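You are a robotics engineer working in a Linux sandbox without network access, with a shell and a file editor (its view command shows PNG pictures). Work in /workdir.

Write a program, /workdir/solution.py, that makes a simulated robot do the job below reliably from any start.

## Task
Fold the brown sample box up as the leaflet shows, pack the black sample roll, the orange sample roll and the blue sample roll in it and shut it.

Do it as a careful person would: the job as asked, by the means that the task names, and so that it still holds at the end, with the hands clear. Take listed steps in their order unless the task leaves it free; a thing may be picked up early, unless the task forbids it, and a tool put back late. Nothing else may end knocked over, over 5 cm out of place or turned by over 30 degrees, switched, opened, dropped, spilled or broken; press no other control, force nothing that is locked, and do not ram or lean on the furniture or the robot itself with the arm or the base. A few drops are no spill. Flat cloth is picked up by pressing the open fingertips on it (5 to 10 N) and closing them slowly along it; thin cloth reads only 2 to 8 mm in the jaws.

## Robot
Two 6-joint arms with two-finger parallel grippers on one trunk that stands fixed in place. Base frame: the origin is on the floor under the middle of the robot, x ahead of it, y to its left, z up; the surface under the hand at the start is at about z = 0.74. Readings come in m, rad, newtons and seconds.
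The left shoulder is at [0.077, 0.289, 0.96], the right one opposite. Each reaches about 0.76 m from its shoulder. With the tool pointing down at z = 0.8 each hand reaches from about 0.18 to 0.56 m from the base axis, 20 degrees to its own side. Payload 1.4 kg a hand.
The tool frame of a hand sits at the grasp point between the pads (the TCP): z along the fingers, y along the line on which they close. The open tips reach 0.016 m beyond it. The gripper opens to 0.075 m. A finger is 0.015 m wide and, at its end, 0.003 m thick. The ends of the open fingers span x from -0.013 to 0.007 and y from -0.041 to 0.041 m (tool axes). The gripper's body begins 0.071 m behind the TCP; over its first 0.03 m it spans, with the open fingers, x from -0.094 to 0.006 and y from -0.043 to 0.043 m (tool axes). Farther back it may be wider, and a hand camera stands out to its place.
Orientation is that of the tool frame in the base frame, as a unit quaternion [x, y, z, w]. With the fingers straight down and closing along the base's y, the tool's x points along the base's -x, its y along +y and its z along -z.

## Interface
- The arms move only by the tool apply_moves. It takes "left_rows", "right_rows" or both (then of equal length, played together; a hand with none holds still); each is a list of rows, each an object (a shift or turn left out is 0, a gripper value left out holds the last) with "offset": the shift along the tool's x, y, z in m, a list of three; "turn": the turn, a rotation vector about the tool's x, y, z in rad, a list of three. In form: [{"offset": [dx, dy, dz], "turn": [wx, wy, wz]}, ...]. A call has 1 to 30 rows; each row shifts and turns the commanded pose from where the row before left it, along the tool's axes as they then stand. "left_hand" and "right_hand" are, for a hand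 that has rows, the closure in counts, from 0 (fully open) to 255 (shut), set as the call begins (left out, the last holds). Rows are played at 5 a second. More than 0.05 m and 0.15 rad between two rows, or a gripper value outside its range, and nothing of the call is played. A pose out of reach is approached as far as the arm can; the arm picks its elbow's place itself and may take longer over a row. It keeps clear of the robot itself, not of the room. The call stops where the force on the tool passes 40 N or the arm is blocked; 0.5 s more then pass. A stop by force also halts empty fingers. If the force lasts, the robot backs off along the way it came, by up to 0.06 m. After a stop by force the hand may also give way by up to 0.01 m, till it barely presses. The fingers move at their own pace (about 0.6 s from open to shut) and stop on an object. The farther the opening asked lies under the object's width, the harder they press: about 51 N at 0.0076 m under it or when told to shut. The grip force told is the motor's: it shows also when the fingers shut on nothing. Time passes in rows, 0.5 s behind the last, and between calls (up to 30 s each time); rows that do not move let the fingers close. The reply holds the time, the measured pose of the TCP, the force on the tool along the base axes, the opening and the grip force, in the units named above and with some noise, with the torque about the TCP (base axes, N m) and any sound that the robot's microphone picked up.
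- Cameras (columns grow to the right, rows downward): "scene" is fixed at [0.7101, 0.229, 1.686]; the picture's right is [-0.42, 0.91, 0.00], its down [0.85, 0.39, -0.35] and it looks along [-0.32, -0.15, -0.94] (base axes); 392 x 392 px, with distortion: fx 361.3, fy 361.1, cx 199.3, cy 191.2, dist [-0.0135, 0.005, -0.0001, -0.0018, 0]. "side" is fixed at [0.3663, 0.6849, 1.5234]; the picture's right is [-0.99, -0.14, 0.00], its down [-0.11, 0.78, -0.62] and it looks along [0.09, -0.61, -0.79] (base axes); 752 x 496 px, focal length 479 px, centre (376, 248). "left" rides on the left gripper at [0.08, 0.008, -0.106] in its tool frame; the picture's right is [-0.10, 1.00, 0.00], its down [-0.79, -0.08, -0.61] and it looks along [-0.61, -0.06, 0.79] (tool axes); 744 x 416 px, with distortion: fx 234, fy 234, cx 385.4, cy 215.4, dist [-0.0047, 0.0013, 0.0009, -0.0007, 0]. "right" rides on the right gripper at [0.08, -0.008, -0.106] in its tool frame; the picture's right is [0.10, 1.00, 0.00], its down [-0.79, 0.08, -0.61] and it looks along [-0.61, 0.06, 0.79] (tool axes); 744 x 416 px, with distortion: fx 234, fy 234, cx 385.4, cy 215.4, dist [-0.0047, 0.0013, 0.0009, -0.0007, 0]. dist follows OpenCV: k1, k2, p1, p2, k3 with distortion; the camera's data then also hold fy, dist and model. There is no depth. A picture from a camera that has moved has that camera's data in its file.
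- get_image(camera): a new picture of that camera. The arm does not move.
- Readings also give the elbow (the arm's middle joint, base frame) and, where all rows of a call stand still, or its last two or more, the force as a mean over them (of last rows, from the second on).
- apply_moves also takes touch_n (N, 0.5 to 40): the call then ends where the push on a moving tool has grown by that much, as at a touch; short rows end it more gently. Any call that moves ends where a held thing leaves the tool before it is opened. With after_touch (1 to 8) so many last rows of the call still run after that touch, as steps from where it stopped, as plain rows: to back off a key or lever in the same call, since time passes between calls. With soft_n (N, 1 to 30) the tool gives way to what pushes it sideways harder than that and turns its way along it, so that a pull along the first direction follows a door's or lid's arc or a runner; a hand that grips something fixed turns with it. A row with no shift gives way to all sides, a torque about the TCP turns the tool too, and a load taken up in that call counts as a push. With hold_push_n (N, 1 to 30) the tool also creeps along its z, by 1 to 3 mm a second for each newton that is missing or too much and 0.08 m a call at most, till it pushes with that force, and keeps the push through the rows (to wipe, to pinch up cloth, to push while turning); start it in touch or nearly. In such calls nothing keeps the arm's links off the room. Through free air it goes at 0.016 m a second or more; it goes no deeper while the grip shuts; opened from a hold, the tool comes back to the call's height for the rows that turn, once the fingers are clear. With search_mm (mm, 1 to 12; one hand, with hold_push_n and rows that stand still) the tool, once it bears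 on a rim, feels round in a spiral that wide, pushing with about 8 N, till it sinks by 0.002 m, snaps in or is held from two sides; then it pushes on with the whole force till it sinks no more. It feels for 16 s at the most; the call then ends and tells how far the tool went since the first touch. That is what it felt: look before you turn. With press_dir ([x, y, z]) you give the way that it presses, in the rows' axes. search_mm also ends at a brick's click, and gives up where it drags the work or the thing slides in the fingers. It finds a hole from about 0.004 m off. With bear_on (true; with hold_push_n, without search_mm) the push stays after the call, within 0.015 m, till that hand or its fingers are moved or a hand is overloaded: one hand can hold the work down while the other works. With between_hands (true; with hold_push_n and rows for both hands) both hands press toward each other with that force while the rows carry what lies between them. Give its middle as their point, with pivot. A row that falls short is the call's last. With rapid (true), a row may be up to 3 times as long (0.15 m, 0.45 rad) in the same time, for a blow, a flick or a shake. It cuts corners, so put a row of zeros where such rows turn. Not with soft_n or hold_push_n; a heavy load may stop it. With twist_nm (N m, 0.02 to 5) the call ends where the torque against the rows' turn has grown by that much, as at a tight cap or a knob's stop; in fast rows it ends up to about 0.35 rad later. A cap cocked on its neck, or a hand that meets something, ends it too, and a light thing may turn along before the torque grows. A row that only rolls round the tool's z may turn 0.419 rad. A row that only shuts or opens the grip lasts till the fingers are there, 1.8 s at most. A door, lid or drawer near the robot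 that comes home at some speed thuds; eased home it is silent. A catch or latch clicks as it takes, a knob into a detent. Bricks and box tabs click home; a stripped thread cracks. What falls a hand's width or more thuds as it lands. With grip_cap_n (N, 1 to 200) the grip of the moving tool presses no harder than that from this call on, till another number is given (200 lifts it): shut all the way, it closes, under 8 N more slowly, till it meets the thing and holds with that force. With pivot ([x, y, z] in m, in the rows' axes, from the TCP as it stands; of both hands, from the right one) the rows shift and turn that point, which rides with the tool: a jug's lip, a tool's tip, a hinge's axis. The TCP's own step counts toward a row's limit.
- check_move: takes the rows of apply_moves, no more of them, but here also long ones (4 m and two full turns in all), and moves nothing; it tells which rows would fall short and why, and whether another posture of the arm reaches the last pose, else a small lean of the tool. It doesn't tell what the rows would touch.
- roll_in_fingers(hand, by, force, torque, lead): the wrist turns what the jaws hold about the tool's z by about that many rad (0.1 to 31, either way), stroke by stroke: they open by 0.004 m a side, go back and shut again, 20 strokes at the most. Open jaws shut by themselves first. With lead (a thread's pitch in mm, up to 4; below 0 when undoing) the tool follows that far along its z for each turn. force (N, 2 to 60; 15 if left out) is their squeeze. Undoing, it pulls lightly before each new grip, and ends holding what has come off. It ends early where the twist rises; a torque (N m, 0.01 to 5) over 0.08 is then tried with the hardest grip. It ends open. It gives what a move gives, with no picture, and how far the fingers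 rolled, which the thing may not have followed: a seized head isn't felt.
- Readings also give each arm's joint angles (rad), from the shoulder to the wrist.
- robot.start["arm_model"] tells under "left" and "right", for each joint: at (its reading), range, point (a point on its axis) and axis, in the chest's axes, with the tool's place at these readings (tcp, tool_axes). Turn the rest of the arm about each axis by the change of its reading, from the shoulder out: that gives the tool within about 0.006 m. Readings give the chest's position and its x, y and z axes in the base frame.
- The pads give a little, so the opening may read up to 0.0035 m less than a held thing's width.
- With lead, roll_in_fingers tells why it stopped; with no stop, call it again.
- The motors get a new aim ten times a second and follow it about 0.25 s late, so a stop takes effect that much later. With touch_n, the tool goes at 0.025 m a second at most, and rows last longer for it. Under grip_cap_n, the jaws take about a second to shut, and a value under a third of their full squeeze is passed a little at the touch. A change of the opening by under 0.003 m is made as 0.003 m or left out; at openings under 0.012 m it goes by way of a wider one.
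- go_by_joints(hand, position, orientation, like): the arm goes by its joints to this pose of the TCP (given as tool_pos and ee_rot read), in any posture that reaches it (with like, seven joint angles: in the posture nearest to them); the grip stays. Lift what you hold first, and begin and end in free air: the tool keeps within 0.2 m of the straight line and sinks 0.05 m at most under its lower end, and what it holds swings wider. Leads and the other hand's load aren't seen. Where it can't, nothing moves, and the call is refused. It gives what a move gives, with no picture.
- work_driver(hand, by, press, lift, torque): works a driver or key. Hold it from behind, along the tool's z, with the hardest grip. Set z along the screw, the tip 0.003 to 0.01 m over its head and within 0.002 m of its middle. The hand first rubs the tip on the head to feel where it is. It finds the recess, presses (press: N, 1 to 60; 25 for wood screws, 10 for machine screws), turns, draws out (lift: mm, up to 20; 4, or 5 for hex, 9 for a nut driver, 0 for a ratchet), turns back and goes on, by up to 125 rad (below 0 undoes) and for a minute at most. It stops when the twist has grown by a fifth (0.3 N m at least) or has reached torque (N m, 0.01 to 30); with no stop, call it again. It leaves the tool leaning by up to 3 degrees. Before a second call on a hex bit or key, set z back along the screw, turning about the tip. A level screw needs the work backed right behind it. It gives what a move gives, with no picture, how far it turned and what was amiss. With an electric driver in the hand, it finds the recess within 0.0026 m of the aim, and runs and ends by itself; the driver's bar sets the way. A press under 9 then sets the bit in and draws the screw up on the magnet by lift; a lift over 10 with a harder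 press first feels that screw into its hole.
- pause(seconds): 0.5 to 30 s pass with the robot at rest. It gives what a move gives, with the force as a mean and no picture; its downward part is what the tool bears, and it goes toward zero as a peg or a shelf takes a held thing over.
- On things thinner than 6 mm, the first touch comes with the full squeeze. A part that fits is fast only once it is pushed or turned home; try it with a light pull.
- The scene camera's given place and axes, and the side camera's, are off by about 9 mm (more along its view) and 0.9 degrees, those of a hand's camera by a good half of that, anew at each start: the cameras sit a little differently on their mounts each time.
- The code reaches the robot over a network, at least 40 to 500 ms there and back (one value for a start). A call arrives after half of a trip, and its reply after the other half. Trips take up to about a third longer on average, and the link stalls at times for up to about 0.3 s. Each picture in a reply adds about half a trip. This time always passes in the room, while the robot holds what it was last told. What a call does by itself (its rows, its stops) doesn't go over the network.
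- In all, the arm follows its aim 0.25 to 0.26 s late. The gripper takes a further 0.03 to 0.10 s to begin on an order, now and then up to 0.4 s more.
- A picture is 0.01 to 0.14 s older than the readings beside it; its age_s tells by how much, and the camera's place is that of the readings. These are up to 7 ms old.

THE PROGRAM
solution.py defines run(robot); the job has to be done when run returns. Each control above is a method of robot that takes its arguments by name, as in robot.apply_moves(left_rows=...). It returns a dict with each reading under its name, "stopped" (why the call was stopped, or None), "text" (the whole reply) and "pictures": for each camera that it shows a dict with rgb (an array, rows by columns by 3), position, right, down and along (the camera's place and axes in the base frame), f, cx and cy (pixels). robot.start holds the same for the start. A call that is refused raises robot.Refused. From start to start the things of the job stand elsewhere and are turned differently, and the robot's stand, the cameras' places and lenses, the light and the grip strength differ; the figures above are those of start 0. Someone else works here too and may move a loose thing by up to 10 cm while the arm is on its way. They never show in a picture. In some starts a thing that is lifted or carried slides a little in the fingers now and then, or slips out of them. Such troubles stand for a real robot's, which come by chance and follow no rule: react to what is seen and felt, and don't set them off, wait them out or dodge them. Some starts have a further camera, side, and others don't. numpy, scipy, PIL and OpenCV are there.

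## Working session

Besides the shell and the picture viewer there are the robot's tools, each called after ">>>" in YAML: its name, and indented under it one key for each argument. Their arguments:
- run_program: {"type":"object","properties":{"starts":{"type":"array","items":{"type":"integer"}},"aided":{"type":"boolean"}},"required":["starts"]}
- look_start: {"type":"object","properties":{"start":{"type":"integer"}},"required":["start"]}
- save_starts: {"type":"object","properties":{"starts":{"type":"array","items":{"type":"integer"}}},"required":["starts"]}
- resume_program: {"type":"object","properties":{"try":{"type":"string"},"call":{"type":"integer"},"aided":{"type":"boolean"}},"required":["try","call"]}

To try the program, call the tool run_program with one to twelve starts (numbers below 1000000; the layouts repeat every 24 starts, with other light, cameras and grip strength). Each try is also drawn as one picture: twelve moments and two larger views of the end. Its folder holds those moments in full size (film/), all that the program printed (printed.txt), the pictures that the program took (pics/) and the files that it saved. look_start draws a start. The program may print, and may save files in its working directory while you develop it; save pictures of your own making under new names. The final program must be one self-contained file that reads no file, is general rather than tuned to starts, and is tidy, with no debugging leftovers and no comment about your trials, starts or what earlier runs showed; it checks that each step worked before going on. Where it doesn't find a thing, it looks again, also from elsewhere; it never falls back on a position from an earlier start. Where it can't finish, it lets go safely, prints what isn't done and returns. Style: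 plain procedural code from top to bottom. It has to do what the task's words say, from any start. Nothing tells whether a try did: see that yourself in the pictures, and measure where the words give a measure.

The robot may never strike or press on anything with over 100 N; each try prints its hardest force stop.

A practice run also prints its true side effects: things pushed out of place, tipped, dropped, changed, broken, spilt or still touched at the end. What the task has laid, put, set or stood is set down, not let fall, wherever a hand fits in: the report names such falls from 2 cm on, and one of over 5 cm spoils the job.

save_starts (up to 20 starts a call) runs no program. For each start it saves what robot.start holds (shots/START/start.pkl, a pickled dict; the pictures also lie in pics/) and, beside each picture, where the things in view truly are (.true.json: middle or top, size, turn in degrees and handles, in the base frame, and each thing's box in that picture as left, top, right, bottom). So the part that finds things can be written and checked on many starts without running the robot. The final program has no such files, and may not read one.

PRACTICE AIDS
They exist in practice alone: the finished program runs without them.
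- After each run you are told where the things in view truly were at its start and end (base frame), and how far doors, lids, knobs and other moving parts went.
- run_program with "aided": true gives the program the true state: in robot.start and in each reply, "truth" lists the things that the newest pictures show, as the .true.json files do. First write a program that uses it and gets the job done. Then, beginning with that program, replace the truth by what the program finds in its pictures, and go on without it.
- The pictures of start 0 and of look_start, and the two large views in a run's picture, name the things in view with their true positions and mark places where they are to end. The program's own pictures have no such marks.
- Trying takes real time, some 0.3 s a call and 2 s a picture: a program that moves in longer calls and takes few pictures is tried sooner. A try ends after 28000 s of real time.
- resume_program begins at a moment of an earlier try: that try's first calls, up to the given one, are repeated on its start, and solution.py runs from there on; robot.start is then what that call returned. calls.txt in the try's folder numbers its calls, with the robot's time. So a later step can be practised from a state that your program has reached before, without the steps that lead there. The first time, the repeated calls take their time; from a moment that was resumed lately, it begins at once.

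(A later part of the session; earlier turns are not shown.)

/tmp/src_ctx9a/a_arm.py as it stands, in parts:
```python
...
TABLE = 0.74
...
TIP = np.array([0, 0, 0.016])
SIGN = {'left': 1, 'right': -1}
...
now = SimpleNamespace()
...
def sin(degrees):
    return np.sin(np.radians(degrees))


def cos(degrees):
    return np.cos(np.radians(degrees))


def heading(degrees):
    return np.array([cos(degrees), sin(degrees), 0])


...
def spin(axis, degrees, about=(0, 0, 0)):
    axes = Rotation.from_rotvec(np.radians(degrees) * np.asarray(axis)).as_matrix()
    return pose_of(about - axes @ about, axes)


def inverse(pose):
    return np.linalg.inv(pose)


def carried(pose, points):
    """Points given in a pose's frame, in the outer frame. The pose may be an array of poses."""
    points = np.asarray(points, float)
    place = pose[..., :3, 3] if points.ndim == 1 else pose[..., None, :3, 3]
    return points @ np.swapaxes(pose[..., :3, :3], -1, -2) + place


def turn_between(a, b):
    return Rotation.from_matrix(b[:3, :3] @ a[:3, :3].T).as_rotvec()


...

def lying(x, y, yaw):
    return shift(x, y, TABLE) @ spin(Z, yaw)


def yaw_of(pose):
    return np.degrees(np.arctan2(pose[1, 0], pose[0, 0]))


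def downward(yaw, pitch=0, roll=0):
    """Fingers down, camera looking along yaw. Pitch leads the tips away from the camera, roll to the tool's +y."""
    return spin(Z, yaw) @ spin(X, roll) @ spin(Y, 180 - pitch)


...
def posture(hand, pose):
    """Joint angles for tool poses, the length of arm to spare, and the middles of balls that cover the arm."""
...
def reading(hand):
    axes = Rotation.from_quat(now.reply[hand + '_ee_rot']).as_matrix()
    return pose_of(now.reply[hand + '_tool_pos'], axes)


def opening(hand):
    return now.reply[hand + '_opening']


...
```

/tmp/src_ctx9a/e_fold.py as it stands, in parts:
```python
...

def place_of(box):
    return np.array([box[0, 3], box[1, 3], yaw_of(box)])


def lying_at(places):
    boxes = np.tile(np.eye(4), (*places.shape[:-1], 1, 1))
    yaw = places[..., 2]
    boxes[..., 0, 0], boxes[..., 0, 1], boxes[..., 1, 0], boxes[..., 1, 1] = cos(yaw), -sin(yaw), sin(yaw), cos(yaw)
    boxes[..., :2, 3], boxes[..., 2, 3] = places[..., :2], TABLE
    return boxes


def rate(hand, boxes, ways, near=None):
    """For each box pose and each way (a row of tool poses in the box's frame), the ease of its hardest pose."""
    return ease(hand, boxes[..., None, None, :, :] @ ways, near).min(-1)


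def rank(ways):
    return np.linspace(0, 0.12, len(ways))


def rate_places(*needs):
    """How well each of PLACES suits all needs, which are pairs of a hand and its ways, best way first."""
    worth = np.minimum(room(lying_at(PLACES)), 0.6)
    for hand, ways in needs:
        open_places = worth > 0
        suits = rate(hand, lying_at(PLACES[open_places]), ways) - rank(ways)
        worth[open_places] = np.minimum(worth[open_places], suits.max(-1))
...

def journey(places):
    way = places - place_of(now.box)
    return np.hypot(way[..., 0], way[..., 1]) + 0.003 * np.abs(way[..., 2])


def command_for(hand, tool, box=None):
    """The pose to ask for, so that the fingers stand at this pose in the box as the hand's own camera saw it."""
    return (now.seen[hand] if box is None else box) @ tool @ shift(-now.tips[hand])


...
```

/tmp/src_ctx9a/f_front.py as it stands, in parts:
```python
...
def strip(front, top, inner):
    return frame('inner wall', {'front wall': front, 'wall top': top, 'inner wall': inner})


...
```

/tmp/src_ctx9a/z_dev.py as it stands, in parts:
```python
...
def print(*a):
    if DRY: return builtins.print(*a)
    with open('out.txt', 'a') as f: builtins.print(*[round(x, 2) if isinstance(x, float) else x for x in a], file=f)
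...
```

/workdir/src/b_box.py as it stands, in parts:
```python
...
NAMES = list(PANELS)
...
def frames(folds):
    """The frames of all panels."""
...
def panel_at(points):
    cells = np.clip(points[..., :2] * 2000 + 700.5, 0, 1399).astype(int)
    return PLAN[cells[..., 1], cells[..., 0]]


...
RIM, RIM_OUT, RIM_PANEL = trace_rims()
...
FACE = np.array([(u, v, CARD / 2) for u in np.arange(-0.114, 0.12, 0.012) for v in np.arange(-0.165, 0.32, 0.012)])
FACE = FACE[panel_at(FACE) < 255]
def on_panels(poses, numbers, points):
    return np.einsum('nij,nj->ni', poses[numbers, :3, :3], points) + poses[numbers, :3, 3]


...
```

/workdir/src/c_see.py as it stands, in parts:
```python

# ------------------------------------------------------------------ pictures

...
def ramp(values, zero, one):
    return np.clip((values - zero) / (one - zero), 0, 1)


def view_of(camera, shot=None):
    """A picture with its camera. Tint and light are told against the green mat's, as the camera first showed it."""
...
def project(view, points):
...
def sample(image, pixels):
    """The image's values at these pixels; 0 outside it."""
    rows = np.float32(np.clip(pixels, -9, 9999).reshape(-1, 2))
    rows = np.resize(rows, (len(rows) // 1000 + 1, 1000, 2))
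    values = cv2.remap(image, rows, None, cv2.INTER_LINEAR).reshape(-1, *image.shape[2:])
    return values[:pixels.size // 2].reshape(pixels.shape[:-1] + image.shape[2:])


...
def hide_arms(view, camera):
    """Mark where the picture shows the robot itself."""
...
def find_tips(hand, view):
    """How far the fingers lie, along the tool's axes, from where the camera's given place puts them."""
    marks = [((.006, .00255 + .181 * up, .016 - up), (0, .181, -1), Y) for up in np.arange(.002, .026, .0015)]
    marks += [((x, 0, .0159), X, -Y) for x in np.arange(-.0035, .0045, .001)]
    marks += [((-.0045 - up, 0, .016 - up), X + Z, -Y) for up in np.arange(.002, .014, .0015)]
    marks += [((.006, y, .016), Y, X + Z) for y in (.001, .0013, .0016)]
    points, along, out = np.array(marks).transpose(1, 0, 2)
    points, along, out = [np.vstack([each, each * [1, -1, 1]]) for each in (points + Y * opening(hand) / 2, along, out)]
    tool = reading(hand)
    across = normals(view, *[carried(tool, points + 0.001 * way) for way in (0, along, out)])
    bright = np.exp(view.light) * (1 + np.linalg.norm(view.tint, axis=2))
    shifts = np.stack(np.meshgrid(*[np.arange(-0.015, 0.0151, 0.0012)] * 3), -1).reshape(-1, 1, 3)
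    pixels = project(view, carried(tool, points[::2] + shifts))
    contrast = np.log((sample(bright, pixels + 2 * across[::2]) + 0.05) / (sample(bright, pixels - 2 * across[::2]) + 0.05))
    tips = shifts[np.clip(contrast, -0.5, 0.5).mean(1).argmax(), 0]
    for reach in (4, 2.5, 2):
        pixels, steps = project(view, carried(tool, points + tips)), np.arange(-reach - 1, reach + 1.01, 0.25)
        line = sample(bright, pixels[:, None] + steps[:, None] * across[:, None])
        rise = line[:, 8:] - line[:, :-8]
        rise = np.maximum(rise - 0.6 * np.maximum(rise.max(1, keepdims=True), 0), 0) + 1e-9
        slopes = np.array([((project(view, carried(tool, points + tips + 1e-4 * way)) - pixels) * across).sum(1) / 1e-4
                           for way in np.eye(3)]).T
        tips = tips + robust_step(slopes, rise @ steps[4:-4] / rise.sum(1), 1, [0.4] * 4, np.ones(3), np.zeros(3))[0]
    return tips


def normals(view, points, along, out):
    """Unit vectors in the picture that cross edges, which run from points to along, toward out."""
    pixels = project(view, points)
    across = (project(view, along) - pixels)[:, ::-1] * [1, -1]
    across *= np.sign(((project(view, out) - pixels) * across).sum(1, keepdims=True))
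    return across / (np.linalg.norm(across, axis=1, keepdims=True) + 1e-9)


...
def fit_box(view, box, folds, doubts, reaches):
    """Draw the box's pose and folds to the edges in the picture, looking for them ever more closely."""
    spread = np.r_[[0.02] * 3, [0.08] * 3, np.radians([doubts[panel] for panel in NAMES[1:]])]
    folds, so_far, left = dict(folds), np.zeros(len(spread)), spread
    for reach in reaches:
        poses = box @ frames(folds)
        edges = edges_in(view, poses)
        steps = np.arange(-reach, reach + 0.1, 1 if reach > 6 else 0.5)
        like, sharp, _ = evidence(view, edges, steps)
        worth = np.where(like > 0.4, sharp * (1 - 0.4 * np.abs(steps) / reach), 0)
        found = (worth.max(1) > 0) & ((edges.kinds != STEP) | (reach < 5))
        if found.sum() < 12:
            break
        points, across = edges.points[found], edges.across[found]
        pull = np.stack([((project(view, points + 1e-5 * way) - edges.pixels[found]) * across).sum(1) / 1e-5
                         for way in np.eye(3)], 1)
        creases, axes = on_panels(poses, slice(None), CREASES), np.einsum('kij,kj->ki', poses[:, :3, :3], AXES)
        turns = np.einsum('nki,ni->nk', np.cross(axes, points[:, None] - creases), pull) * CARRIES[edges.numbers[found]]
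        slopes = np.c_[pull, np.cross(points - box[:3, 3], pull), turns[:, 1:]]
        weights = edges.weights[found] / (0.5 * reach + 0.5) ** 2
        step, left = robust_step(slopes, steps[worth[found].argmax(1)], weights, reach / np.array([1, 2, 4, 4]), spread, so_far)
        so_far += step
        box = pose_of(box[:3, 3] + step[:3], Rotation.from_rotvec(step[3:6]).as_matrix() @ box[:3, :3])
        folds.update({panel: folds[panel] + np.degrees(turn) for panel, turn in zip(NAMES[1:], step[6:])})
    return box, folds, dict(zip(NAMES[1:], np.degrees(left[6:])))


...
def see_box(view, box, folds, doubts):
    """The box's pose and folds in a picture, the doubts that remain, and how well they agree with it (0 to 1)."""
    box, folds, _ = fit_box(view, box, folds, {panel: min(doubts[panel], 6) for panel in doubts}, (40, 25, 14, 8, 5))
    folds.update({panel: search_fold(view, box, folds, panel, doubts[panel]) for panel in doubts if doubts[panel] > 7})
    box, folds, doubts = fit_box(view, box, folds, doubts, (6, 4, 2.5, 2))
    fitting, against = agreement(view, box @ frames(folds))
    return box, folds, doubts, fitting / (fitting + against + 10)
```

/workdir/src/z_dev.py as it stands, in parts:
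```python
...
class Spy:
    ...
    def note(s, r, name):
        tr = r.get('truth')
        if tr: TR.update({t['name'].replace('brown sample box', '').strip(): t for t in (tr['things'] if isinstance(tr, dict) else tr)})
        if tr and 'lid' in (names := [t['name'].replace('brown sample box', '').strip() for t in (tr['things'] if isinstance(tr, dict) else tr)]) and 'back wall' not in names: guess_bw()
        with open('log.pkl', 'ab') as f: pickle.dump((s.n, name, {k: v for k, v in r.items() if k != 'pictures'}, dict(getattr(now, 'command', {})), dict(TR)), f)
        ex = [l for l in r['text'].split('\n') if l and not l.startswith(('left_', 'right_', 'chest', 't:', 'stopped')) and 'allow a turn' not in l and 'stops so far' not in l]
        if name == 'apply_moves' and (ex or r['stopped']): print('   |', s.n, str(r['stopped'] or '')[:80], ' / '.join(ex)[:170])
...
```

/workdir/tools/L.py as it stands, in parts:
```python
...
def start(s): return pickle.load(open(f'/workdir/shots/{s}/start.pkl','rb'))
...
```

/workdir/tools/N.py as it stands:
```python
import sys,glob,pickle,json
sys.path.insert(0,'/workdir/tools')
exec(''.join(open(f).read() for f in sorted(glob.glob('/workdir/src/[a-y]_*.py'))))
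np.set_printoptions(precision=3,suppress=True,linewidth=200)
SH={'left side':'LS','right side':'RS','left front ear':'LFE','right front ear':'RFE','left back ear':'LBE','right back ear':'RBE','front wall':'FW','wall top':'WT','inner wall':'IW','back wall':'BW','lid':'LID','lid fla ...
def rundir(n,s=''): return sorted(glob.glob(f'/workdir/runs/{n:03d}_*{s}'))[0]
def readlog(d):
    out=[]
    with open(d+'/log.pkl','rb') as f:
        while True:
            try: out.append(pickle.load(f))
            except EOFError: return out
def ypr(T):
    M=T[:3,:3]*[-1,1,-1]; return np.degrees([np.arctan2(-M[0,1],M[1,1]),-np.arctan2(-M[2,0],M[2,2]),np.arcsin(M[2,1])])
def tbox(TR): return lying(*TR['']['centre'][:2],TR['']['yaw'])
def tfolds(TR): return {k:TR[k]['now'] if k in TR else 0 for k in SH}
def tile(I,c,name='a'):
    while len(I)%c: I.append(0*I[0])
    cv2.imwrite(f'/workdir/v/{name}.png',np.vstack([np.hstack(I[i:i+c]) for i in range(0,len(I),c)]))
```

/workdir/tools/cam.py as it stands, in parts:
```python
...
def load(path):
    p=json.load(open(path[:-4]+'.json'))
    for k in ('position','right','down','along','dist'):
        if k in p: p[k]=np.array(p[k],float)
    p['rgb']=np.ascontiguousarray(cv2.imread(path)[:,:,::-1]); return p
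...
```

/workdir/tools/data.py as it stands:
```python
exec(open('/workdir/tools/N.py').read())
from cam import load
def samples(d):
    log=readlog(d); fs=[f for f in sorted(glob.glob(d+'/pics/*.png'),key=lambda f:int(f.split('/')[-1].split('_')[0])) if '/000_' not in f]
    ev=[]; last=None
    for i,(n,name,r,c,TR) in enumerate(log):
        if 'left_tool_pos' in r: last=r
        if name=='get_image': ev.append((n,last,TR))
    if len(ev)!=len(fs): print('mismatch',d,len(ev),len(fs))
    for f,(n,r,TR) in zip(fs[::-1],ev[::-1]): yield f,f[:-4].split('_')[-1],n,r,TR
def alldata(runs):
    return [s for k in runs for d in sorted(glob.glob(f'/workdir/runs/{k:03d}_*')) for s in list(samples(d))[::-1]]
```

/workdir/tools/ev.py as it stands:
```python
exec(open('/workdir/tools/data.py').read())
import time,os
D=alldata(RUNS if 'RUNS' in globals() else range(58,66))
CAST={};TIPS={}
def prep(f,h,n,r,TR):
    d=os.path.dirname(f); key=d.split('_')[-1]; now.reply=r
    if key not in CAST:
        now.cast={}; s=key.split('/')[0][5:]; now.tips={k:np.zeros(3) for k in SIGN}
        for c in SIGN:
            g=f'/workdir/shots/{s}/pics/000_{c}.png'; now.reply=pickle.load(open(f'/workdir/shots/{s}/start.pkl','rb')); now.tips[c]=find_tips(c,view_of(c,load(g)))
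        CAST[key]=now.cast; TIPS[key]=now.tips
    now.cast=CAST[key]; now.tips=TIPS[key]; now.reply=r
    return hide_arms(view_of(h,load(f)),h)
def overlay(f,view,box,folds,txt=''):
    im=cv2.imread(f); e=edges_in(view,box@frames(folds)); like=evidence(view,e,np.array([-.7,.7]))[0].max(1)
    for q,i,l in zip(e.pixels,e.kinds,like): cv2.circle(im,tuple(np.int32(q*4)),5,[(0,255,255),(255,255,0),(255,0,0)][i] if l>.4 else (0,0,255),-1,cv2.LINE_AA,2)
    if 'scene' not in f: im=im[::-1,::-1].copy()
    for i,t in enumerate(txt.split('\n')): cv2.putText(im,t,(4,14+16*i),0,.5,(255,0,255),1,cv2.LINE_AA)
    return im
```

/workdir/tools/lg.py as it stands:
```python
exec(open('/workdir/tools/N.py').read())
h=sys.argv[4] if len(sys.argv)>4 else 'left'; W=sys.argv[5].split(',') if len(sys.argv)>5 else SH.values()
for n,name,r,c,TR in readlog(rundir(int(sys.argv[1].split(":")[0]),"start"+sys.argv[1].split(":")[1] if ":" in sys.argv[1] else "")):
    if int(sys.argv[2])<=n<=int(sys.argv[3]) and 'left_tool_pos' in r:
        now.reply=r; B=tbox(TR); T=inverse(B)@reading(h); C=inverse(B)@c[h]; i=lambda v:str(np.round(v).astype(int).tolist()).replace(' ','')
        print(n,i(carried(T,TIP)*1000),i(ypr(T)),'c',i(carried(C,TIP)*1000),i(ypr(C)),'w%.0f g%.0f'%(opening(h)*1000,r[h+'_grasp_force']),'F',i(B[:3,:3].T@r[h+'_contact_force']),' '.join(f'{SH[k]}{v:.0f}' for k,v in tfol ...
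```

```bash
cd /workdir; python3 - <<'E'
s=open('src/c_see.py').read()
s=s.replace("spread = np.r_[[0.02] * 3, [0.08] * 3,","spread = np.r_[[0.01] * 3, [0.05] * 3,")
s+='''

def likely_places(view, places):
    """The few of these places at which the box would cover most card in the picture, and little else."""
    poses, numbers = frames(now.folds), panel_at(FACE[::5])
    points, facing = on_panels(poses, numbers, FACE[::5]), poses[numbers, :3, 2]
    cover = (view.card - view.other) * view.clear
    worth = []
    for boxes in np.array_split(lying_at(places), len(places) // 2000 + 1):
        rays = points - carried(inverse(boxes), view.pose[:3, 3])[:, None]
        areas = np.abs((rays * facing).sum(-1)) / np.linalg.norm(rays, axis=-1) ** 3
        worth.extend((sample(cover, project(view, carried(boxes, points))) * areas).sum(1))
    worth, best = np.array(worth), []
    for _ in range(3):
        best.append(places[worth.argmax()])
        worth[distance(places, best[-1]) < 0.06] = -np.inf
    return best


def find_box(view, places):
    """The box wherever it lies among these places, as see_box tells it."""
    firm = {panel: min(doubt, 6) for panel, doubt in now.doubts.items()}
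    box = max([see_box(view, lying_at(place), now.folds, firm) for place in likely_places(view, places)],
              key=lambda sight: sight[-1])[0]
    return see_box(view, box, now.folds, now.doubts)


# ------------------------------------------------------------------ seeing the rolls

ROLLS = ('black', 'orange', 'blue')
ROLL_RADIUS, ROLL_HEIGHT = 0.026, 0.025
CIRCLE = np.array([heading(angle) for angle in range(0, 360, 15)])


def colour_of(view, roll):
    red, yellow = view.tint[..., 0], view.tint[..., 1]
    black = ramp(view.light, -0.3, -0.5) * ramp(np.hypot(red, yellow), 0.2, 0.12)
    return {'black': black, 'orange': ramp(red, 0.32, 0.42), 'blue': ramp(yellow, -0.15, -0.27) * ramp(red, 0, -0.08)}[roll] * view.clear


def find_roll(view, roll, spots):
    """Which of these spots the roll stands on, and how much it looks like that (0 to 1)."""
    def around(image, radius):
        return sample(image, project(view, spots[:, None] + radius * CIRCLE[::2] + ROLL_HEIGHT * Z))

    colour = colour_of(view, roll)
    apart = np.sort(around(view.clear - colour, 0.036), 1)[:, -7:].mean(1)
    core = around(ramp(view.tint[..., 0], 0.03, 0.1), 0.008).mean(1)
    worth = around(colour, 0.019).mean(1) * apart * (0.3 + 0.7 * core)
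    return spots[worth.argmax()], worth.max()


def fit_roll(view, roll, spot):
    """The roll's foot, in height too, from its outline in a close picture."""
    colour = colour_of(view, roll)
    for reach, gap in ((0.016, 4), (0.005, 1.5)):
        rims = np.vstack([ROLL_RADIUS * CIRCLE, ROLL_RADIUS * CIRCLE + ROLL_HEIGHT * Z])
        rims = rims[cv2.convexHull(np.float32(project(view, spot + rims)), returnPoints=False)[:, 0]]
        across = normals(view, spot + rims, spot + rims + 0.01 * np.cross(Z, rims), spot + 1.1 * (rims - 0.0125 * Z) + 0.0125 * Z)
        spots = spot + grid(*[np.linspace(-reach, reach, 13)] * 3)
        pixels = project(view, spots[:, None] + rims)
        worth = sum(sample(colour, pixels - each * across) - sample(colour, pixels + each * across) for each in (gap, gap / 3))
        spot = spots[worth.sum(1).argmax()]
    return spot
'''
s=s.replace("shifts = np.stack(np.meshgrid(*[np.arange(-0.015, 0.0151, 0.0012)] * 3), -1).reshape(-1, 1, 3)","shifts = grid(*[np.arange(-0.015, 0.0151, 0.0012)] * 3)[:, None]")
open('src/c_see.py','w').write(s)
s=open('src/a_arm.py').read()
a=s.index("def lying(x"); b=s.index("def yaw_of")
s=s[:a]+'''def lying_at(places):
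    """Poses flat on the table at these places, which are x, y and yaw."""
    places = np.asarray(places, float)
    poses, yaw = np.tile(np.eye(4), (*places.shape[:-1], 1, 1)), places[..., 2]
    poses[..., 0, 0], poses[..., 0, 1], poses[..., 1, 0], poses[..., 1, 1] = cos(yaw), -sin(yaw), sin(yaw), cos(yaw)
    poses[..., :2, 3], poses[..., 2, 3] = places[..., :2], TABLE
    return poses


def place_of(pose):
    return np.array([pose[0, 3], pose[1, 3], np.degrees(np.arctan2(pose[1, 0], pose[0, 0]))])


def distance(places, place):
    way = places - place
    return np.hypot(way[..., 0], way[..., 1]) + 0.003 * np.abs(way[..., 2])


def grid(*ranges):
    return np.stack(np.meshgrid(*ranges, indexing='ij'), -1).reshape(-1, len(ranges))


'''+s[s.index("def downward("):]
open('src/a_arm.py','w').write(s)
s=open('src/e_fold.py').read()
a=s.index("def place_of(box)"); b=s.index("def rate(hand")
s=s[:a]+s[b:]
a=s.index("def journey("); b=s.index("def command_for(")
s=s[:a]+"def journey(places):\n    return distance(places, place_of(now.box))\n\n\n"+s[b:]
open('src/e_fold.py','w').write(s)
s=open('tools/N.py').read()
s=s.replace("def rundir","def lying(*p): return lying_at(p)\ndef yaw_of(T): return place_of(T)[2]\ndef rundir",1)
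open('tools/N.py','w').write(s)
E
cat > src/d_look.py <<'E'


# ------------------------------------------------------------------ the table, and what stands on it

CELL, MAP_SHAPE, MAP_CORNER = 0.005, (170, 280), np.array([0.05, -0.6])
CELLS = grid(*[MAP_CORNER[i] + CELL * np.arange(MAP_SHAPE[i]) for i in (0, 1)], [TABLE])
ANYWHERE = grid(np.arange(0.25, 0.7, 0.015), np.arange(-0.25, 0.45, 0.015), np.arange(-180, 180, 6))
NEAR_BY = grid(np.arange(-0.12, 0.121, 0.01), np.arange(-0.12, 0.121, 0.01), np.arange(-30, 31, 5))


def on_map(chart, points):
    cells = np.clip((points[..., :2] - MAP_CORNER) / CELL + 0.5, 0, np.subtract(MAP_SHAPE, 1)).astype(int)
    return chart[cells[..., 0], cells[..., 1]]


def depth_in(region):
    return CELL * (ndimage.distance_transform_edt(region) - ndimage.distance_transform_edt(~region))


def chart_table(views):
    """Chart how far each spot lies inside the table's edge, and from whatever stands on it but the box and the rolls."""
    bare = np.max([sample(view.mat * view.clear, project(view, CELLS)) for view in views], 0).reshape(MAP_SHAPE) > 0.5
    patches = ndimage.label(ndimage.binary_opening(bare, iterations=2))[0]
    bare = patches == np.bincount(patches[bare]).argmax()
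    table = np.zeros(MAP_SHAPE, np.uint8)
    cv2.fillConvexPoly(table, cv2.convexHull(cv2.findNonZero(np.uint8(bare))), 1)
    now.inside = depth_in(table > 0)
    blank = (panel_at(carried(inverse(now.box), CELLS)) < 255).reshape(MAP_SHAPE)
    beyond = CELLS[:, 0].reshape(MAP_SHAPE) > CELLS[table.ravel() > 0, 0].min() + 0.1
    standing = ndimage.binary_opening(beyond & ~bare & ~blank, iterations=8)
    now.apart = depth_in(~ndimage.binary_dilation(standing, np.ones((3, 3)), 3, beyond & ~bare & ~blank))
E
cat > /tmp/e6.py <<'E'
exec(open('/workdir/tools/ev.py').read().replace("D=alldata","#"))
I=[]
for s in map(int,sys.argv[2:]):
    st=pickle.load(open(f'/workdir/shots/{s}/start.pkl','rb')); now.reply=st; now.cast={}; now.tips={h:np.zeros(3) for h in SIGN}
    T={t['name'].replace('brown sample box','').strip():t for t in json.load(open(f'/workdir/shots/{s}/pics/000_scene.true.json'))['things']}
    now.folds={p:0 for p in NAMES[1:]}; now.doubts={p:.3 for p in NAMES[1:]}; V=[]; t0=time.time(); txt=''
    for c in ('scene','left','right'):
        v=view_of(c,st['pictures'][c])
        if c in SIGN: now.tips[c]=find_tips(c,v)
        hide_arms(v,c)
        b,_,_,q=find_box(v,ANYWHERE if c=='scene' else place_of(now.box)+NEAR_BY/3)
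        if c=='scene': now.box=lying_at(place_of(b))
        txt+=f' {c[0]} q{q:.2f} {((place_of(b)-place_of(tbox(T)))*[1000,1000,1]).round().astype(int)}'
        if q>.6: v.pose=now.box@inverse(b)@v.pose; V.append(v)
    chart_table(V); fix=tbox(T)@inverse(now.box)
    im=np.uint8(np.dstack([(now.apart<0)*150+50,(now.inside>0)*120+50,(now.apart<0)*150+50])); px=lambda p:tuple(np.int32((np.array(p[:2])-MAP_CORNER)/CELL)[::-1].tolist())
    for p in carried(now.box,RIM): cv2.circle(im,px(p),0,(0,120,255))
    for r in ROLLS:
        o=[find_roll(v,r,CELLS[now.inside.ravel()>0]) for v in V]; tr=T[r+' sample roll']['centre']
        txt+=f' |{r[:3]} '+' '.join(f'{w:.1f}/{np.linalg.norm((carried(fix,p)-tr)[:2])*1000:.0f}' for p,w in o); cv2.circle(im,px(tr),5,(255,255,255))
    print(s,txt,'%.0fs'%(time.time()-t0)); cv2.putText(im,str(s),(2,12),0,.5,(255,255,255)); I.append(im)
tile(I,5,sys.argv[1])
E
export OMP_NUM_THREADS=1 OPENBLAS_NUM_THREADS=1; (python3 /tmp/e6.py m1 $(seq 0 14) > /tmp/o1 2>&1 & python3 /tmp/e6.py m2 $(seq 15 29) > /tmp/o2 2>&1; wait); cat /tmp/o1 /tmp/o2 | tr -s ' '; python3 -c "
import cv2,numpy as np
cv2.imwrite('v/a.png',np.vstack([cv2.imread('v/m1.png'),cv2.imread('v/m2.png')]))"
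```

```text
0 s q0.85 [17 2 0] l q0.92 [-4 -4 1] r q0.88 [ 9 12 0] |bla 1.0/3 1.0/3 0.9/3 |ora 1.0/2 1.0/7 1.0/7 |blu 0.9/4 0.0/403 0.9/4 4s
1 s q0.83 [-25 -2 1] l q0.88 [ 8 -27 1] r q0.89 [ -5 -15 0] |bla 1.0/1 0.3/410 0.9/1 |ora 0.1/430 1.0/2 1.0/5 |blu 0.0/111 0.9/1 0.9/1 4s
2 s q0.84 [ 4 15 0] l q0.89 [9 7 2] r q0.89 [-15 -4 2] |bla 1.0/1 0.2/337 1.0/4 |ora 1.0/5 1.0/4 1.0/6 |blu 0.7/3 0.9/3 0.2/11 4s
3 s q0.86 [-14 1 0] l q0.92 [ -2 -16 -1] r q0.90 [ 3 -3 1] |bla 1.0/5 1.0/1 0.6/1 |ora 1.0/6 1.0/3 0.5/5 |blu 0.9/3 0.0/386 0.8/3 4s
4 s q0.84 [-28 -8 0] l q0.91 [3 4 2] r q0.91 [1 3 1] |bla 0.2/309 0.9/6 1.0/4 |ora 1.0/3 1.0/5 0.8/3 |blu 0.4/4 0.6/1 1.0/1 4s
5 s q0.79 [-11 20 0] l q0.90 [-8 32 1] r q0.89 [40 -6 -7] |bla 0.4/510 1.0/3 1.0/3 |ora 1.0/7 0.0/325 1.0/3 |blu 0.7/4 0.2/4 0.9/4 4s
6 s q0.86 [ -1 -13 0] l q0.90 [-6 0 -2] r q0.91 [-1 7 -1] |bla 1.0/5 1.0/3 0.3/7 |ora 1.0/5 1.0/5 1.0/7 |blu 0.7/2 0.0/443 0.3/2 4s
7 s q0.87 [-4 -5 0] l q0.90 [-3 1 -1] r q0.88 [ 1 -4 3] |bla 1.0/3 1.0/3 1.0/3 |ora 1.0/3 0.0/194 1.0/9 |blu 0.8/1 0.0/454 0.9/1 4s
8 s q0.85 [-11 16 -1] l q0.91 [-5 12 0] r q0.92 [0 2 3] |bla 0.6/5 1.0/1 1.0/1 |ora 1.0/5 0.1/30 0.3/17 |blu 0.8/3 0.8/3 0.9/2 4s
9 s q0.87 [ 2 -9 1] l q0.92 [-27 -3 -5] r q0.89 [-1 -1 1] |bla 1.0/4 1.0/4 1.0/4 |ora 1.0/5 1.0/9 1.0/11 |blu 0.8/6 0.9/6 0.9/3 4s
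10 s q0.86 [ -3 -15 1] l q0.87 [11 -9 -4] r q0.89 [11 0 -1] |bla 1.0/3 0.3/8 1.0/3 |ora 1.0/4 1.0/4 1.0/8 |blu 0.7/5 0.0/383 0.9/4 4s
11 s q0.86 [ -2 -17 0] l q0.90 [ 5 -28 -2] r q0.84 [19 0 0] |bla 1.0/2 1.0/2 1.0/4 |ora 1.0/1 1.0/1 1.0/8 |blu 0.8/2 1.0/2 0.9/3 4s
12 s q0.88 [15 11 1] l q0.89 [ -3 -11 3] r q0.90 [5 4 1] |bla 1.0/2 1.0/5 1.0/5 |ora 1.0/3 0.8/28 1.0/8 |blu 0.8/1 0.0/401 0.9/1 4s
13 s q0.85 [ 9 3 -1] l q0.90 [ -4 -10 -3] r q0.92 [-12 -13 2] |bla 1.0/1 0.7/1 1.0/4 |ora 1.0/6 0.0/204 1.0/1 |blu 0.9/5 0.3/7 0.4/6 4s
14 s q0.85 [-5 15 0] l q0.88 [ 6 -11 0] r q0.89 [-9 7 2] |bla 0.9/5 0.6/905 0.9/3 |ora 0.7/5 1.0/6 1.0/3 |blu 0.7/1 0.0/409 0.9/1 4s
15 s q0.87 [ 13 -18 0] l q0.86 [ 21 -17 -5] r q0.88 [-16 -5 3] |bla 1.0/1 0.2/285 0.8/5 |ora 1.0/2 1.0/3 0.9/10 |blu 0.7/3 0.0/467 0.9/3 5s
16 s q0.87 [-22 -11 0] l q0.90 [ -2 -22 1] r q0.90 [-3 4 2] |bla 0.3/5 1.0/0 1.0/5 |ora 1.0/3 0.0/291 0.7/18 |blu 0.7/3 0.0/47 0.9/3 4s
17 s q0.84 [-2 1 0] l q0.90 [2 1 4] r q0.89 [-3 5 -1] |bla 1.0/1 0.9/6 0.1/305 |ora 0.6/9 1.0/7 1.0/5 |blu 0.7/2 0.9/2 0.9/3 4s
18 s q0.79 [ 3 -7 1] l q0.89 [-6 -6 -2] r q0.91 [1 5 1] |bla 0.4/436 1.0/6 1.0/6 |ora 1.0/6 1.0/11 0.0/154 |blu 0.7/3 0.0/446 0.9/3 4s
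19 s q0.87 [ 3 -16 0] l q0.91 [-12 26 7] r q0.89 [12 17 -2] |bla 1.0/6 1.0/3 1.0/2 |ora 0.7/11 1.0/3 1.0/5 |blu 0.9/1 0.6/7 0.9/5 5s
20 s q0.87 [-2 1 0] l q0.90 [ -3 -11 -3] r q0.92 [ 6 -3 0] |bla 1.0/3 1.0/3 1.0/3 |ora 1.0/1 0.0/237 1.0/4 |blu 0.8/4 0.3/3 0.8/4 4s
21 s q0.87 [-24 7 0] l q0.90 [-1 -8 2] r q0.90 [ -7 -11 0] |bla 0.6/7 1.0/4 1.0/1 |ora 1.0/10 1.0/6 1.0/5 |blu 0.8/2 0.4/2 0.9/2 4s
22 s q0.87 [-1 13 1] l q0.92 [5 6 1] r q0.88 [ 0 46 3] |bla 0.5/2 1.0/6 1.0/6 |ora 0.0/478 1.0/6 1.0/7 |blu 0.0/441 0.3/6 0.8/1 4s
23 s q0.87 [ -4 -19 1] l q0.90 [13 -6 4] r q0.88 [12 -5 0] |bla 1.0/4 0.4/748 1.0/7 |ora 1.0/4 1.0/4 1.0/8 |blu 0.8/4 0.9/4 0.9/4 4s
24 s q0.85 [ -9 -24 1] l q0.92 [-16 10 1] r q0.90 [12 10 0] |bla 1.0/2 1.0/5 1.0/5 |ora 1.0/3 0.7/11 1.0/6 |blu 0.7/4 0.0/360 0.8/5 5s
25 s q0.85 [-3 7 0] l q0.89 [ 12 -31 1] r q0.86 [ -4 -17 0] |bla 1.0/2 0.3/252 0.9/5 |ora 1.0/6 1.0/7 1.0/4 |blu 0.1/7 1.0/2 1.0/2 4s
26 s q0.85 [11 7 1] l q0.89 [6 7 3] r q0.89 [-8 7 3] |bla 1.0/4 0.2/667 1.0/3 |ora 0.7/2 1.0/5 1.0/5 |blu 0.2/11 0.9/1 0.2/10 4s
27 s q0.85 [ 14 -15 0] l q0.89 [ 2 -19 -1] r q0.91 [-9 7 1] |bla 0.2/160 0.6/2 0.6/2 |ora 0.4/6 0.7/26 0.2/8 |blu 0.7/3 0.0/429 0.9/2 4s
28 s q0.84 [ 11 -17 1] l q0.91 [-8 6 3] r q0.92 [-11 8 1] |bla 0.4/272 1.0/6 1.0/4 |ora 0.1/1 1.0/6 1.0/6 |blu 0.8/2 0.1/17 0.8/5 4s
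29 s q0.76 [ 1 -2 1] l q0.89 [-13 34 2] r q0.89 [ 48 -10 -8] |bla 0.4/519 1.0/2 1.0/3 |ora 0.8/6 0.0/319 1.0/7 |blu 0.4/4 0.8/1 0.9/4 4s
```

View /workdir/v/a.png

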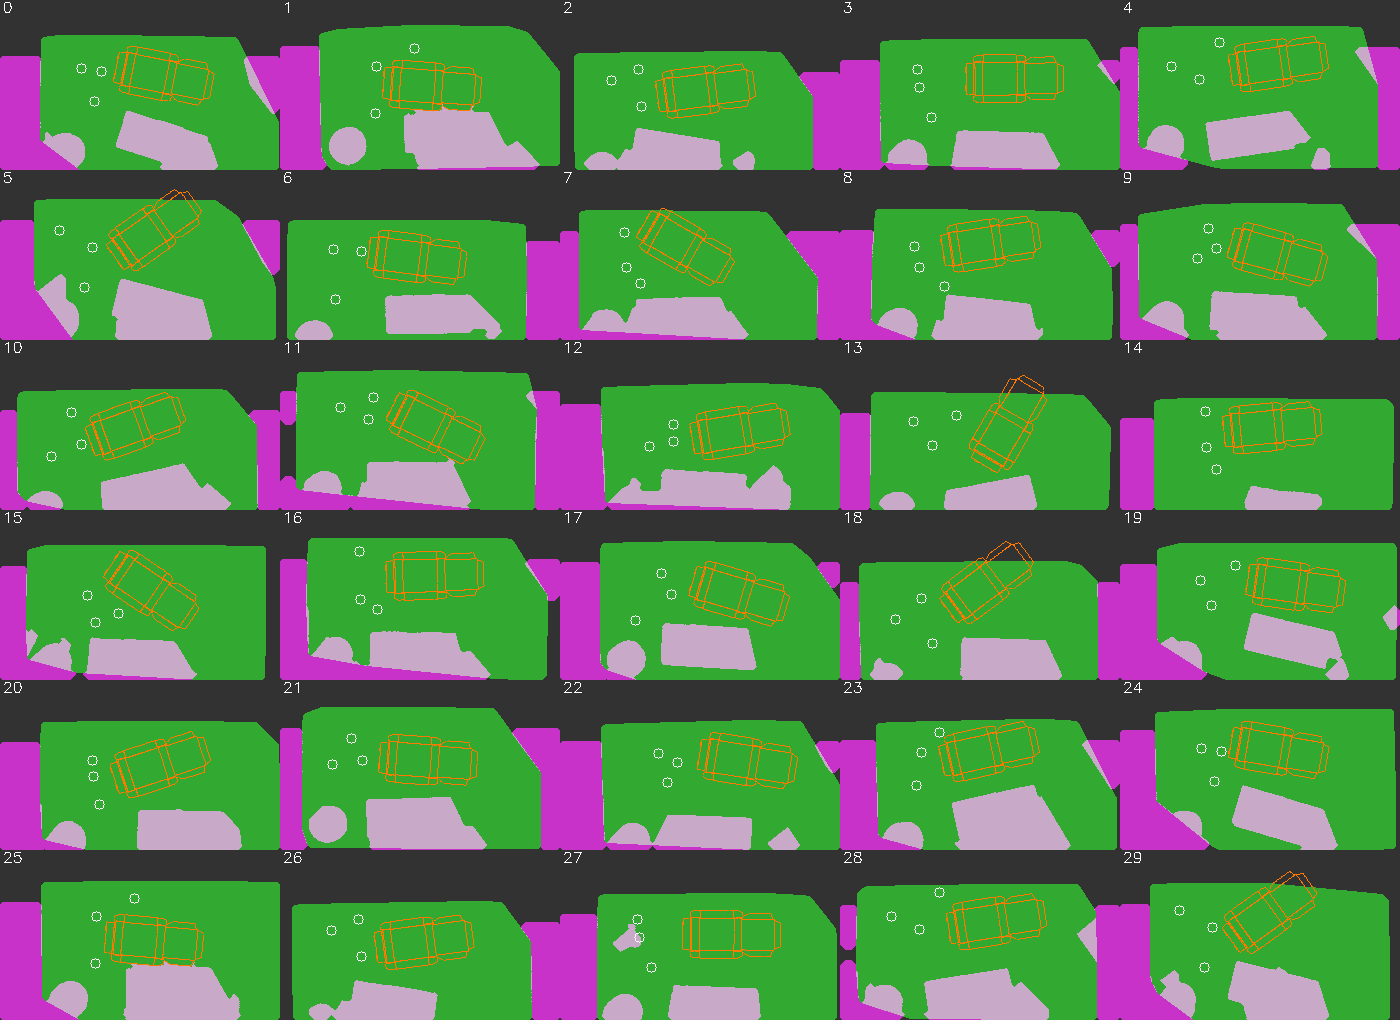

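```bash
cd /workdir; cat > /tmp/e7.py <<'E'
exec(open('/workdir/tools/ev.py').read().replace("D=alldata","#"))
for s in (0,2,3,12,14,19):
    st=pickle.load(open(f'/workdir/shots/{s}/start.pkl','rb')); now.cast={}; V=[view_of(c,st['pictures'][c]) for c in ('scene','side')]
    W=[ramp(v.light,.15,.3)*ramp(np.linalg.norm(v.tint,axis=2),.2,.14) for v in V]
    W=[cv2.morphologyEx(w,cv2.MORPH_CLOSE,np.ones((25,25),np.uint8)) for w in W]
    from scipy.optimize import differential_evolution as de
    def f(p):
        x,y,yaw,lean,w,h=p; T=lying(x,y,yaw)@spin(Y,lean); t=np.linspace(-.45,.45,12); c=0
        for v,m in zip(V,W):
            for e,sg in ((-.008,1),(.008,-1)):
                P=np.vstack([np.c_[0*t,t*w,0*t-e],np.c_[0*t,t*w,0*t+h+e],np.c_[0*t,0*t+w/2+e,h/2+t*h],np.c_[0*t,0*t-w/2-e,h/2+t*h]])
                c+=sg*sample(m,project(v,carried(T,P))).sum()
        return -c
    r=de(f,[(.58,.85),(.1,.35),(-25,25),(5,60),(.38,.46),(.25,.34)],seed=1,maxiter=60,popsize=20); print(s,r.x.round(3),r.fun)
E
python3 /tmp/e7.py
```

```text
0 [  0.643   0.236 -17.161  34.17    0.431   0.304] -49.49916076660156
2 [ 0.764  0.102 -9.168 19.712  0.443  0.319] -20.794601440429688
3 [ 0.726  0.196 -2.825 19.582  0.415  0.328] -48.93433380126953
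12 [ 0.685  0.134 -5.247 22.692  0.407  0.321] -41.147430419921875
14 [ 0.801  0.265 -8.881 28.269  0.421  0.321] -57.57927703857422
19 [  0.606   0.268 -14.1    39.154   0.443   0.309] -59.86143493652344
```

```bash
cd /workdir; cat > /tmp/f1.py <<'E'
exec(open('/workdir/tools/N.py').read())
for d in sorted(glob.glob('/workdir/runs/06[45]_*')):
  L=[e for e in readlog(d) if 'left_tool_pos' in e[2] and e[3]]
  for h in SIGN:
    rows=[];prev=None
    for n,name,r,c,TR in L:
        now.reply=r; q=posture(h,reading(h))[0]; qc=posture(h,c[h])[0]
        if prev is not None and not r['stopped'] and opening(h)>.01 and np.linalg.norm(reading(h)[:3,3]-c[h][:3,3])<.014: rows.append(np.r_[qc-q,q-prev])
        prev=q
    A=np.array(rows); s=''
    for j in range(6):
        m=np.abs(A[:,6+j]); up=A[(A[:,6+j]>.008)&(m<.15),j]*1000; dn=A[(A[:,6+j]<-.008)&(m<.15),j]*1000
        s+=' |%4.0f~%-2.0f%4.0f~%-2.0f'%(np.median(up),np.subtract(*np.percentile(up,[75,25])),np.median(dn),np.subtract(*np.percentile(dn,[75,25]))) if len(up)>1 and len(dn)>1 else ' |      -       '
    print(d[-7:],h[0],s)
E
python3 /tmp/f1.py
```

```text
_start0 l  |   3~1   -1~5  |   4~4   -6~8  |   1~3   -4~11 |   4~6   -4~6  |   3~8   -7~5  |   6~6    0~7 
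_start0 r  |      -        |      -        |      -        |      -        |      -        |      -       
start23 l  |   5~1   -1~2  |   6~12  -6~4  |   4~21   0~16 |  10~15  -7~7  |   7~4   -1~8  |   7~3   -2~5 
start23 r  |      -        |      -        |      -        |      -        |      -        |      -       
_start4 l  |   1~2   -3~0  |  10~6   -0~4  |   1~3  -14~4  |   6~9    3~9  |   5~4   -9~9  |   6~8   -2~2 
_start4 r  |      -        |      -        |      -        |      -        |      -        |      -       
start21 l  |  -0~3   -3~3  |  10~5   -3~9  |   3~8   -1~9  |   8~6   -9~7  |   2~9   -4~3  |   2~4   -2~2 
start21 r  |   4~8   -1~2  |   4~2  -12~3  |   7~10   0~5  |  -7~10 -11~12 |   1~4   -9~17 |   8~11   0~4 
_start3 l  |   0~3   -5~2  |   6~4   -1~9  |  -1~6  -10~12 |   9~12  -2~10 |   2~8   -5~2  |   3~2   -5~1 
_start3 r  |      -        |  12~5    2~3  |  -2~9   -6~10 |   8~4   -4~9  |  -9~22  -6~1  |   7~10  -7~3 
_start7 l  |   2~4   -5~7  |   1~16  -6~5  |  -8~31 -26~27 |  36~10  22~24 | -27~32 -39~15 |   7~6   -2~10
_start7 r  |   9~6    2~3  |   8~6   -1~4  |  -3~11  -8~8  |   7~5    1~7  |  -2~22  -6~4  |   5~5   -2~3 
_start8 l  |   5~4   -2~2  |  10~6   -4~5  |  -1~9   -9~11 |   4~10   2~8  |      -        |   8~3   -5~6 
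_start8 r  |   0~7   -6~1  |  -2~8  -16~3  |   3~11  -4~6  |   8~14   2~5  | -17~22 -28~32 |   2~2   -5~10
```

```bash
cd /workdir; python3 tools/lg.py 65:8 212 226 right RS,RFE; python3 tools/lg.py 65:8 98 104 right RS,FW; python3 tools/lg.py 65:8 110 113 left LS,LBE; grep -n '|' runs/065_start7/out.txt | cut -c1-220
```

```text
212 [51,-88,49] [7,12,-4] c [51,-85,56] [7,12,-2] w25 g0 F [3,1,-2] RS86 RFE84 e1.00 
214 [-185,-369,196] [-19,1,-2] c [-185,-370,194] [-19,0,0] w25 g0 F [2,0,0] RS86 RFE84 e0.96 
215 [-184,-369,196] [-19,1,-2] c [-185,-370,194] [-19,0,0] w25 g0 F [2,0,0] RS86 RFE84 e0.96 
217 [-184,-369,196] [-19,1,-2] c [-185,-370,194] [-19,0,0] w25 g0 F [1,-1,0] RS86 RFE84 e0.96 
218 [-184,-369,196] [-19,1,-2] c [-185,-370,194] [-19,0,0] w30 g0 F [2,-1,1] RS86 RFE84 e0.96 
219 [83,-54,49] [-90,2,-3] c [81,-51,51] [-90,0,-4] w30 g0 F [-4,-1,0] RS86 RFE84 e0.56 
221 [75,-56,20] [-87,3,-2] c [77,-51,30] [-86,1,-1] w30 g0 F [8,3,-1] RS87 RFE80 e0.71 
222 [77,-51,30] [-86,2,-1] c [79,-46,40] [-86,0,-1] w30 g0 F [0,0,0] RS87 RFE80 e0.76 
223 [79,-50,32] [-86,1,-1] c [80,-46,41] [-86,-1,-1] w30 g0 F [5,2,-2] RS87 RFE80 e0.76 
225 [80,-50,10] [-86,1,0] c [79,-47,11] [-86,-1,0] w30 g0 F [-2,-1,1] RS89 RFE71 e0.74 
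226 [82,-49,10] [-87,1,0] c [82,-46,11] [-87,-1,0] w2 g58 F [-2,0,3] RS87 RFE9 e0.74 
98 [-58,-489,194] [4,0,0] c [-59,-489,194] [4,0,0] w0 g42 F [0,0,0] RS88 e0.96 
99 [2,-108,53] [0,0,20] c [1,-107,50] [0,0,20] w0 g42 F [-1,0,2] RS88 e1.00 
101 [10,-98,1] [4,4,20] c [9,-97,-6] [4,4,20] w0 g42 F [0,0,4] RS88 e1.00 
102 [10,-97,1] [4,4,20] c [9,-97,-13] [5,5,19] w0 g42 F [-2,-2,7] RS88 e1.00 
103 [11,-98,1] [4,4,20] c [8,-99,-20] [5,5,19] w0 g42 F [-1,-4,8] RS88 e1.00 
104 [10,-100,-3] [4,4,20] c [-11,-151,-70] [3,1,8] w0 g42 F [-2,-2,25] RS88 e1.00 
111 [-91,117,22] [95,-13,1] c [-92,115,20] [96,-13,1] w30 g0 F [0,0,3] LS89 LBE-20 e1.00 
112 [-86,119,22] [95,-13,0] c [-88,117,20] [95,-13,1] w2 g58 F [1,0,1] LS87 LBE-5 e1.00 
113 [-66,88,24] [3,-13,1] c [-80,56,22] [-58,-12,-1] w0 g44 F [1,0,0] LS84 LBE-5 e1.00 stopped in row 13 (l
26:   | 69  left hand out of reach, approached as far as the arm can: row 1 (row 1: the arm would meet the robot's body; short by 0.007 m and 0.017 rad)
29:   | 73 stopped in row 1 (left hand): the force on the tool passed its limit at 40 N (th 
113:   | 294 stopped in row 2 (right hand): the force on the tool passed its limit at 45 N (t 
120:   | 304 stopped in row 6 (left hand): the arm was blocked (hand on something outside); t 
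122:   | 305 stopped in row 25 (left hand): the arm was blocked (hand on something outside);  
```

```bash
cd /workdir; bash /tmp/go | head -3; cat > /tmp/e8.py <<'E'
exec(open('/workdir/tools/ev.py').read())
R=sorted([r for r in pickle.load(open('/tmp/R0.pkl','rb'))+pickle.load(open('/tmp/R1.pkl','rb')) if r[1]>.7],key=lambda r:r[0])
prev=None;E=[]
for k,q,b,*_ in R:
    f,h,n,r,TR=D[k]; now.reply=r; T=reading(h); t=tbox(TR); e=(carried(inverse(b)@T,TIP)-carried(inverse(t)@T,TIP))*1000
    if prev and prev[0]==(h,k-1) and np.linalg.norm(turn_between(prev[1],T))<.15 and np.linalg.norm(prev[1][:3,3]-T[:3,3])<.06: E.append([*(e-prev[2]),k])
    prev=((h,k),T,e)
    if '065_start8' in f and 95<n<228 and h=='right': print(n,e.round())
E=np.array(E); print(len(E),np.percentile(E[:,:3],[0,5,25,75,95,100],axis=0).round(1)); print(E[np.abs(E[:,:3]).max(1)>4].round())
E
python3 /tmp/e8.py | grep -v mism
```

```text
177 0.6123637210177837
174 0.6714793471084244
q [0.76 0.82 0.84 0.88 0.91 0.93] bad [(10, 0.24), (121, 0.4)]
100 [-4. -9.  9.]
156 [ -5. -11.   7.]
178 [ 3. -0. -8.]
182 [ 2. -1. -9.]
186 [ -7. -17.   3.]
194 [-9. -8.  5.]
197 [ -6. -21.  -1.]
201 [ -5. -22.  -0.]
205 [-5. -4.  2.]
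213 [-13. -10.   1.]
220 [ 4. -1.  5.]
224 [ 1. -0.  6.]
98 [[ -6.1 -16.7 -19.1]
 [ -2.8  -3.5  -6.2]
 [ -1.   -1.2  -1.6]
 [  0.4   1.7   0.6]
 [  1.7   5.6   3.6]
 [ 17.9   8.8  11.2]]
[[ -2.   4.  -1.   2.]
 [  7.  -1.  -3.   7.]
 [ -2.   9.   6.  12.]
 [ -0.   4.  -5.  15.]
 [ -1.  -4.   4.  18.]
 [  1.   3.  -6.  21.]
 [ 18.   1.  -7.  24.]
 [ -1.   2.  -5.  35.]
 [  2.   8.  -6.  45.]
 [ -1.   6. -19.  46.]
 [ -0.  -4.  11.  47.]
 [ -1.  -3.  -5.  63.]
 [ -1. -17.  -2.  83.]
 [ -5.   6.  -8.  96.]
 [  0.  -4.  -2.  99.]
 [ -1.   5.  -4. 117.]
 [ -3.   4.   3. 120.]
 [ -3.  -0.  -8. 135.]
 [  4.  -3.   6. 156.]
 [ -2.   2.   7. 159.]
 [  0.   0.  -6. 193.]
 [ -6.   6.  -3. 208.]
 [  0.   1.  -4. 265.]
 [ -0.   3.  -4. 278.]
 [ -1.   7.   1. 312.]]
```

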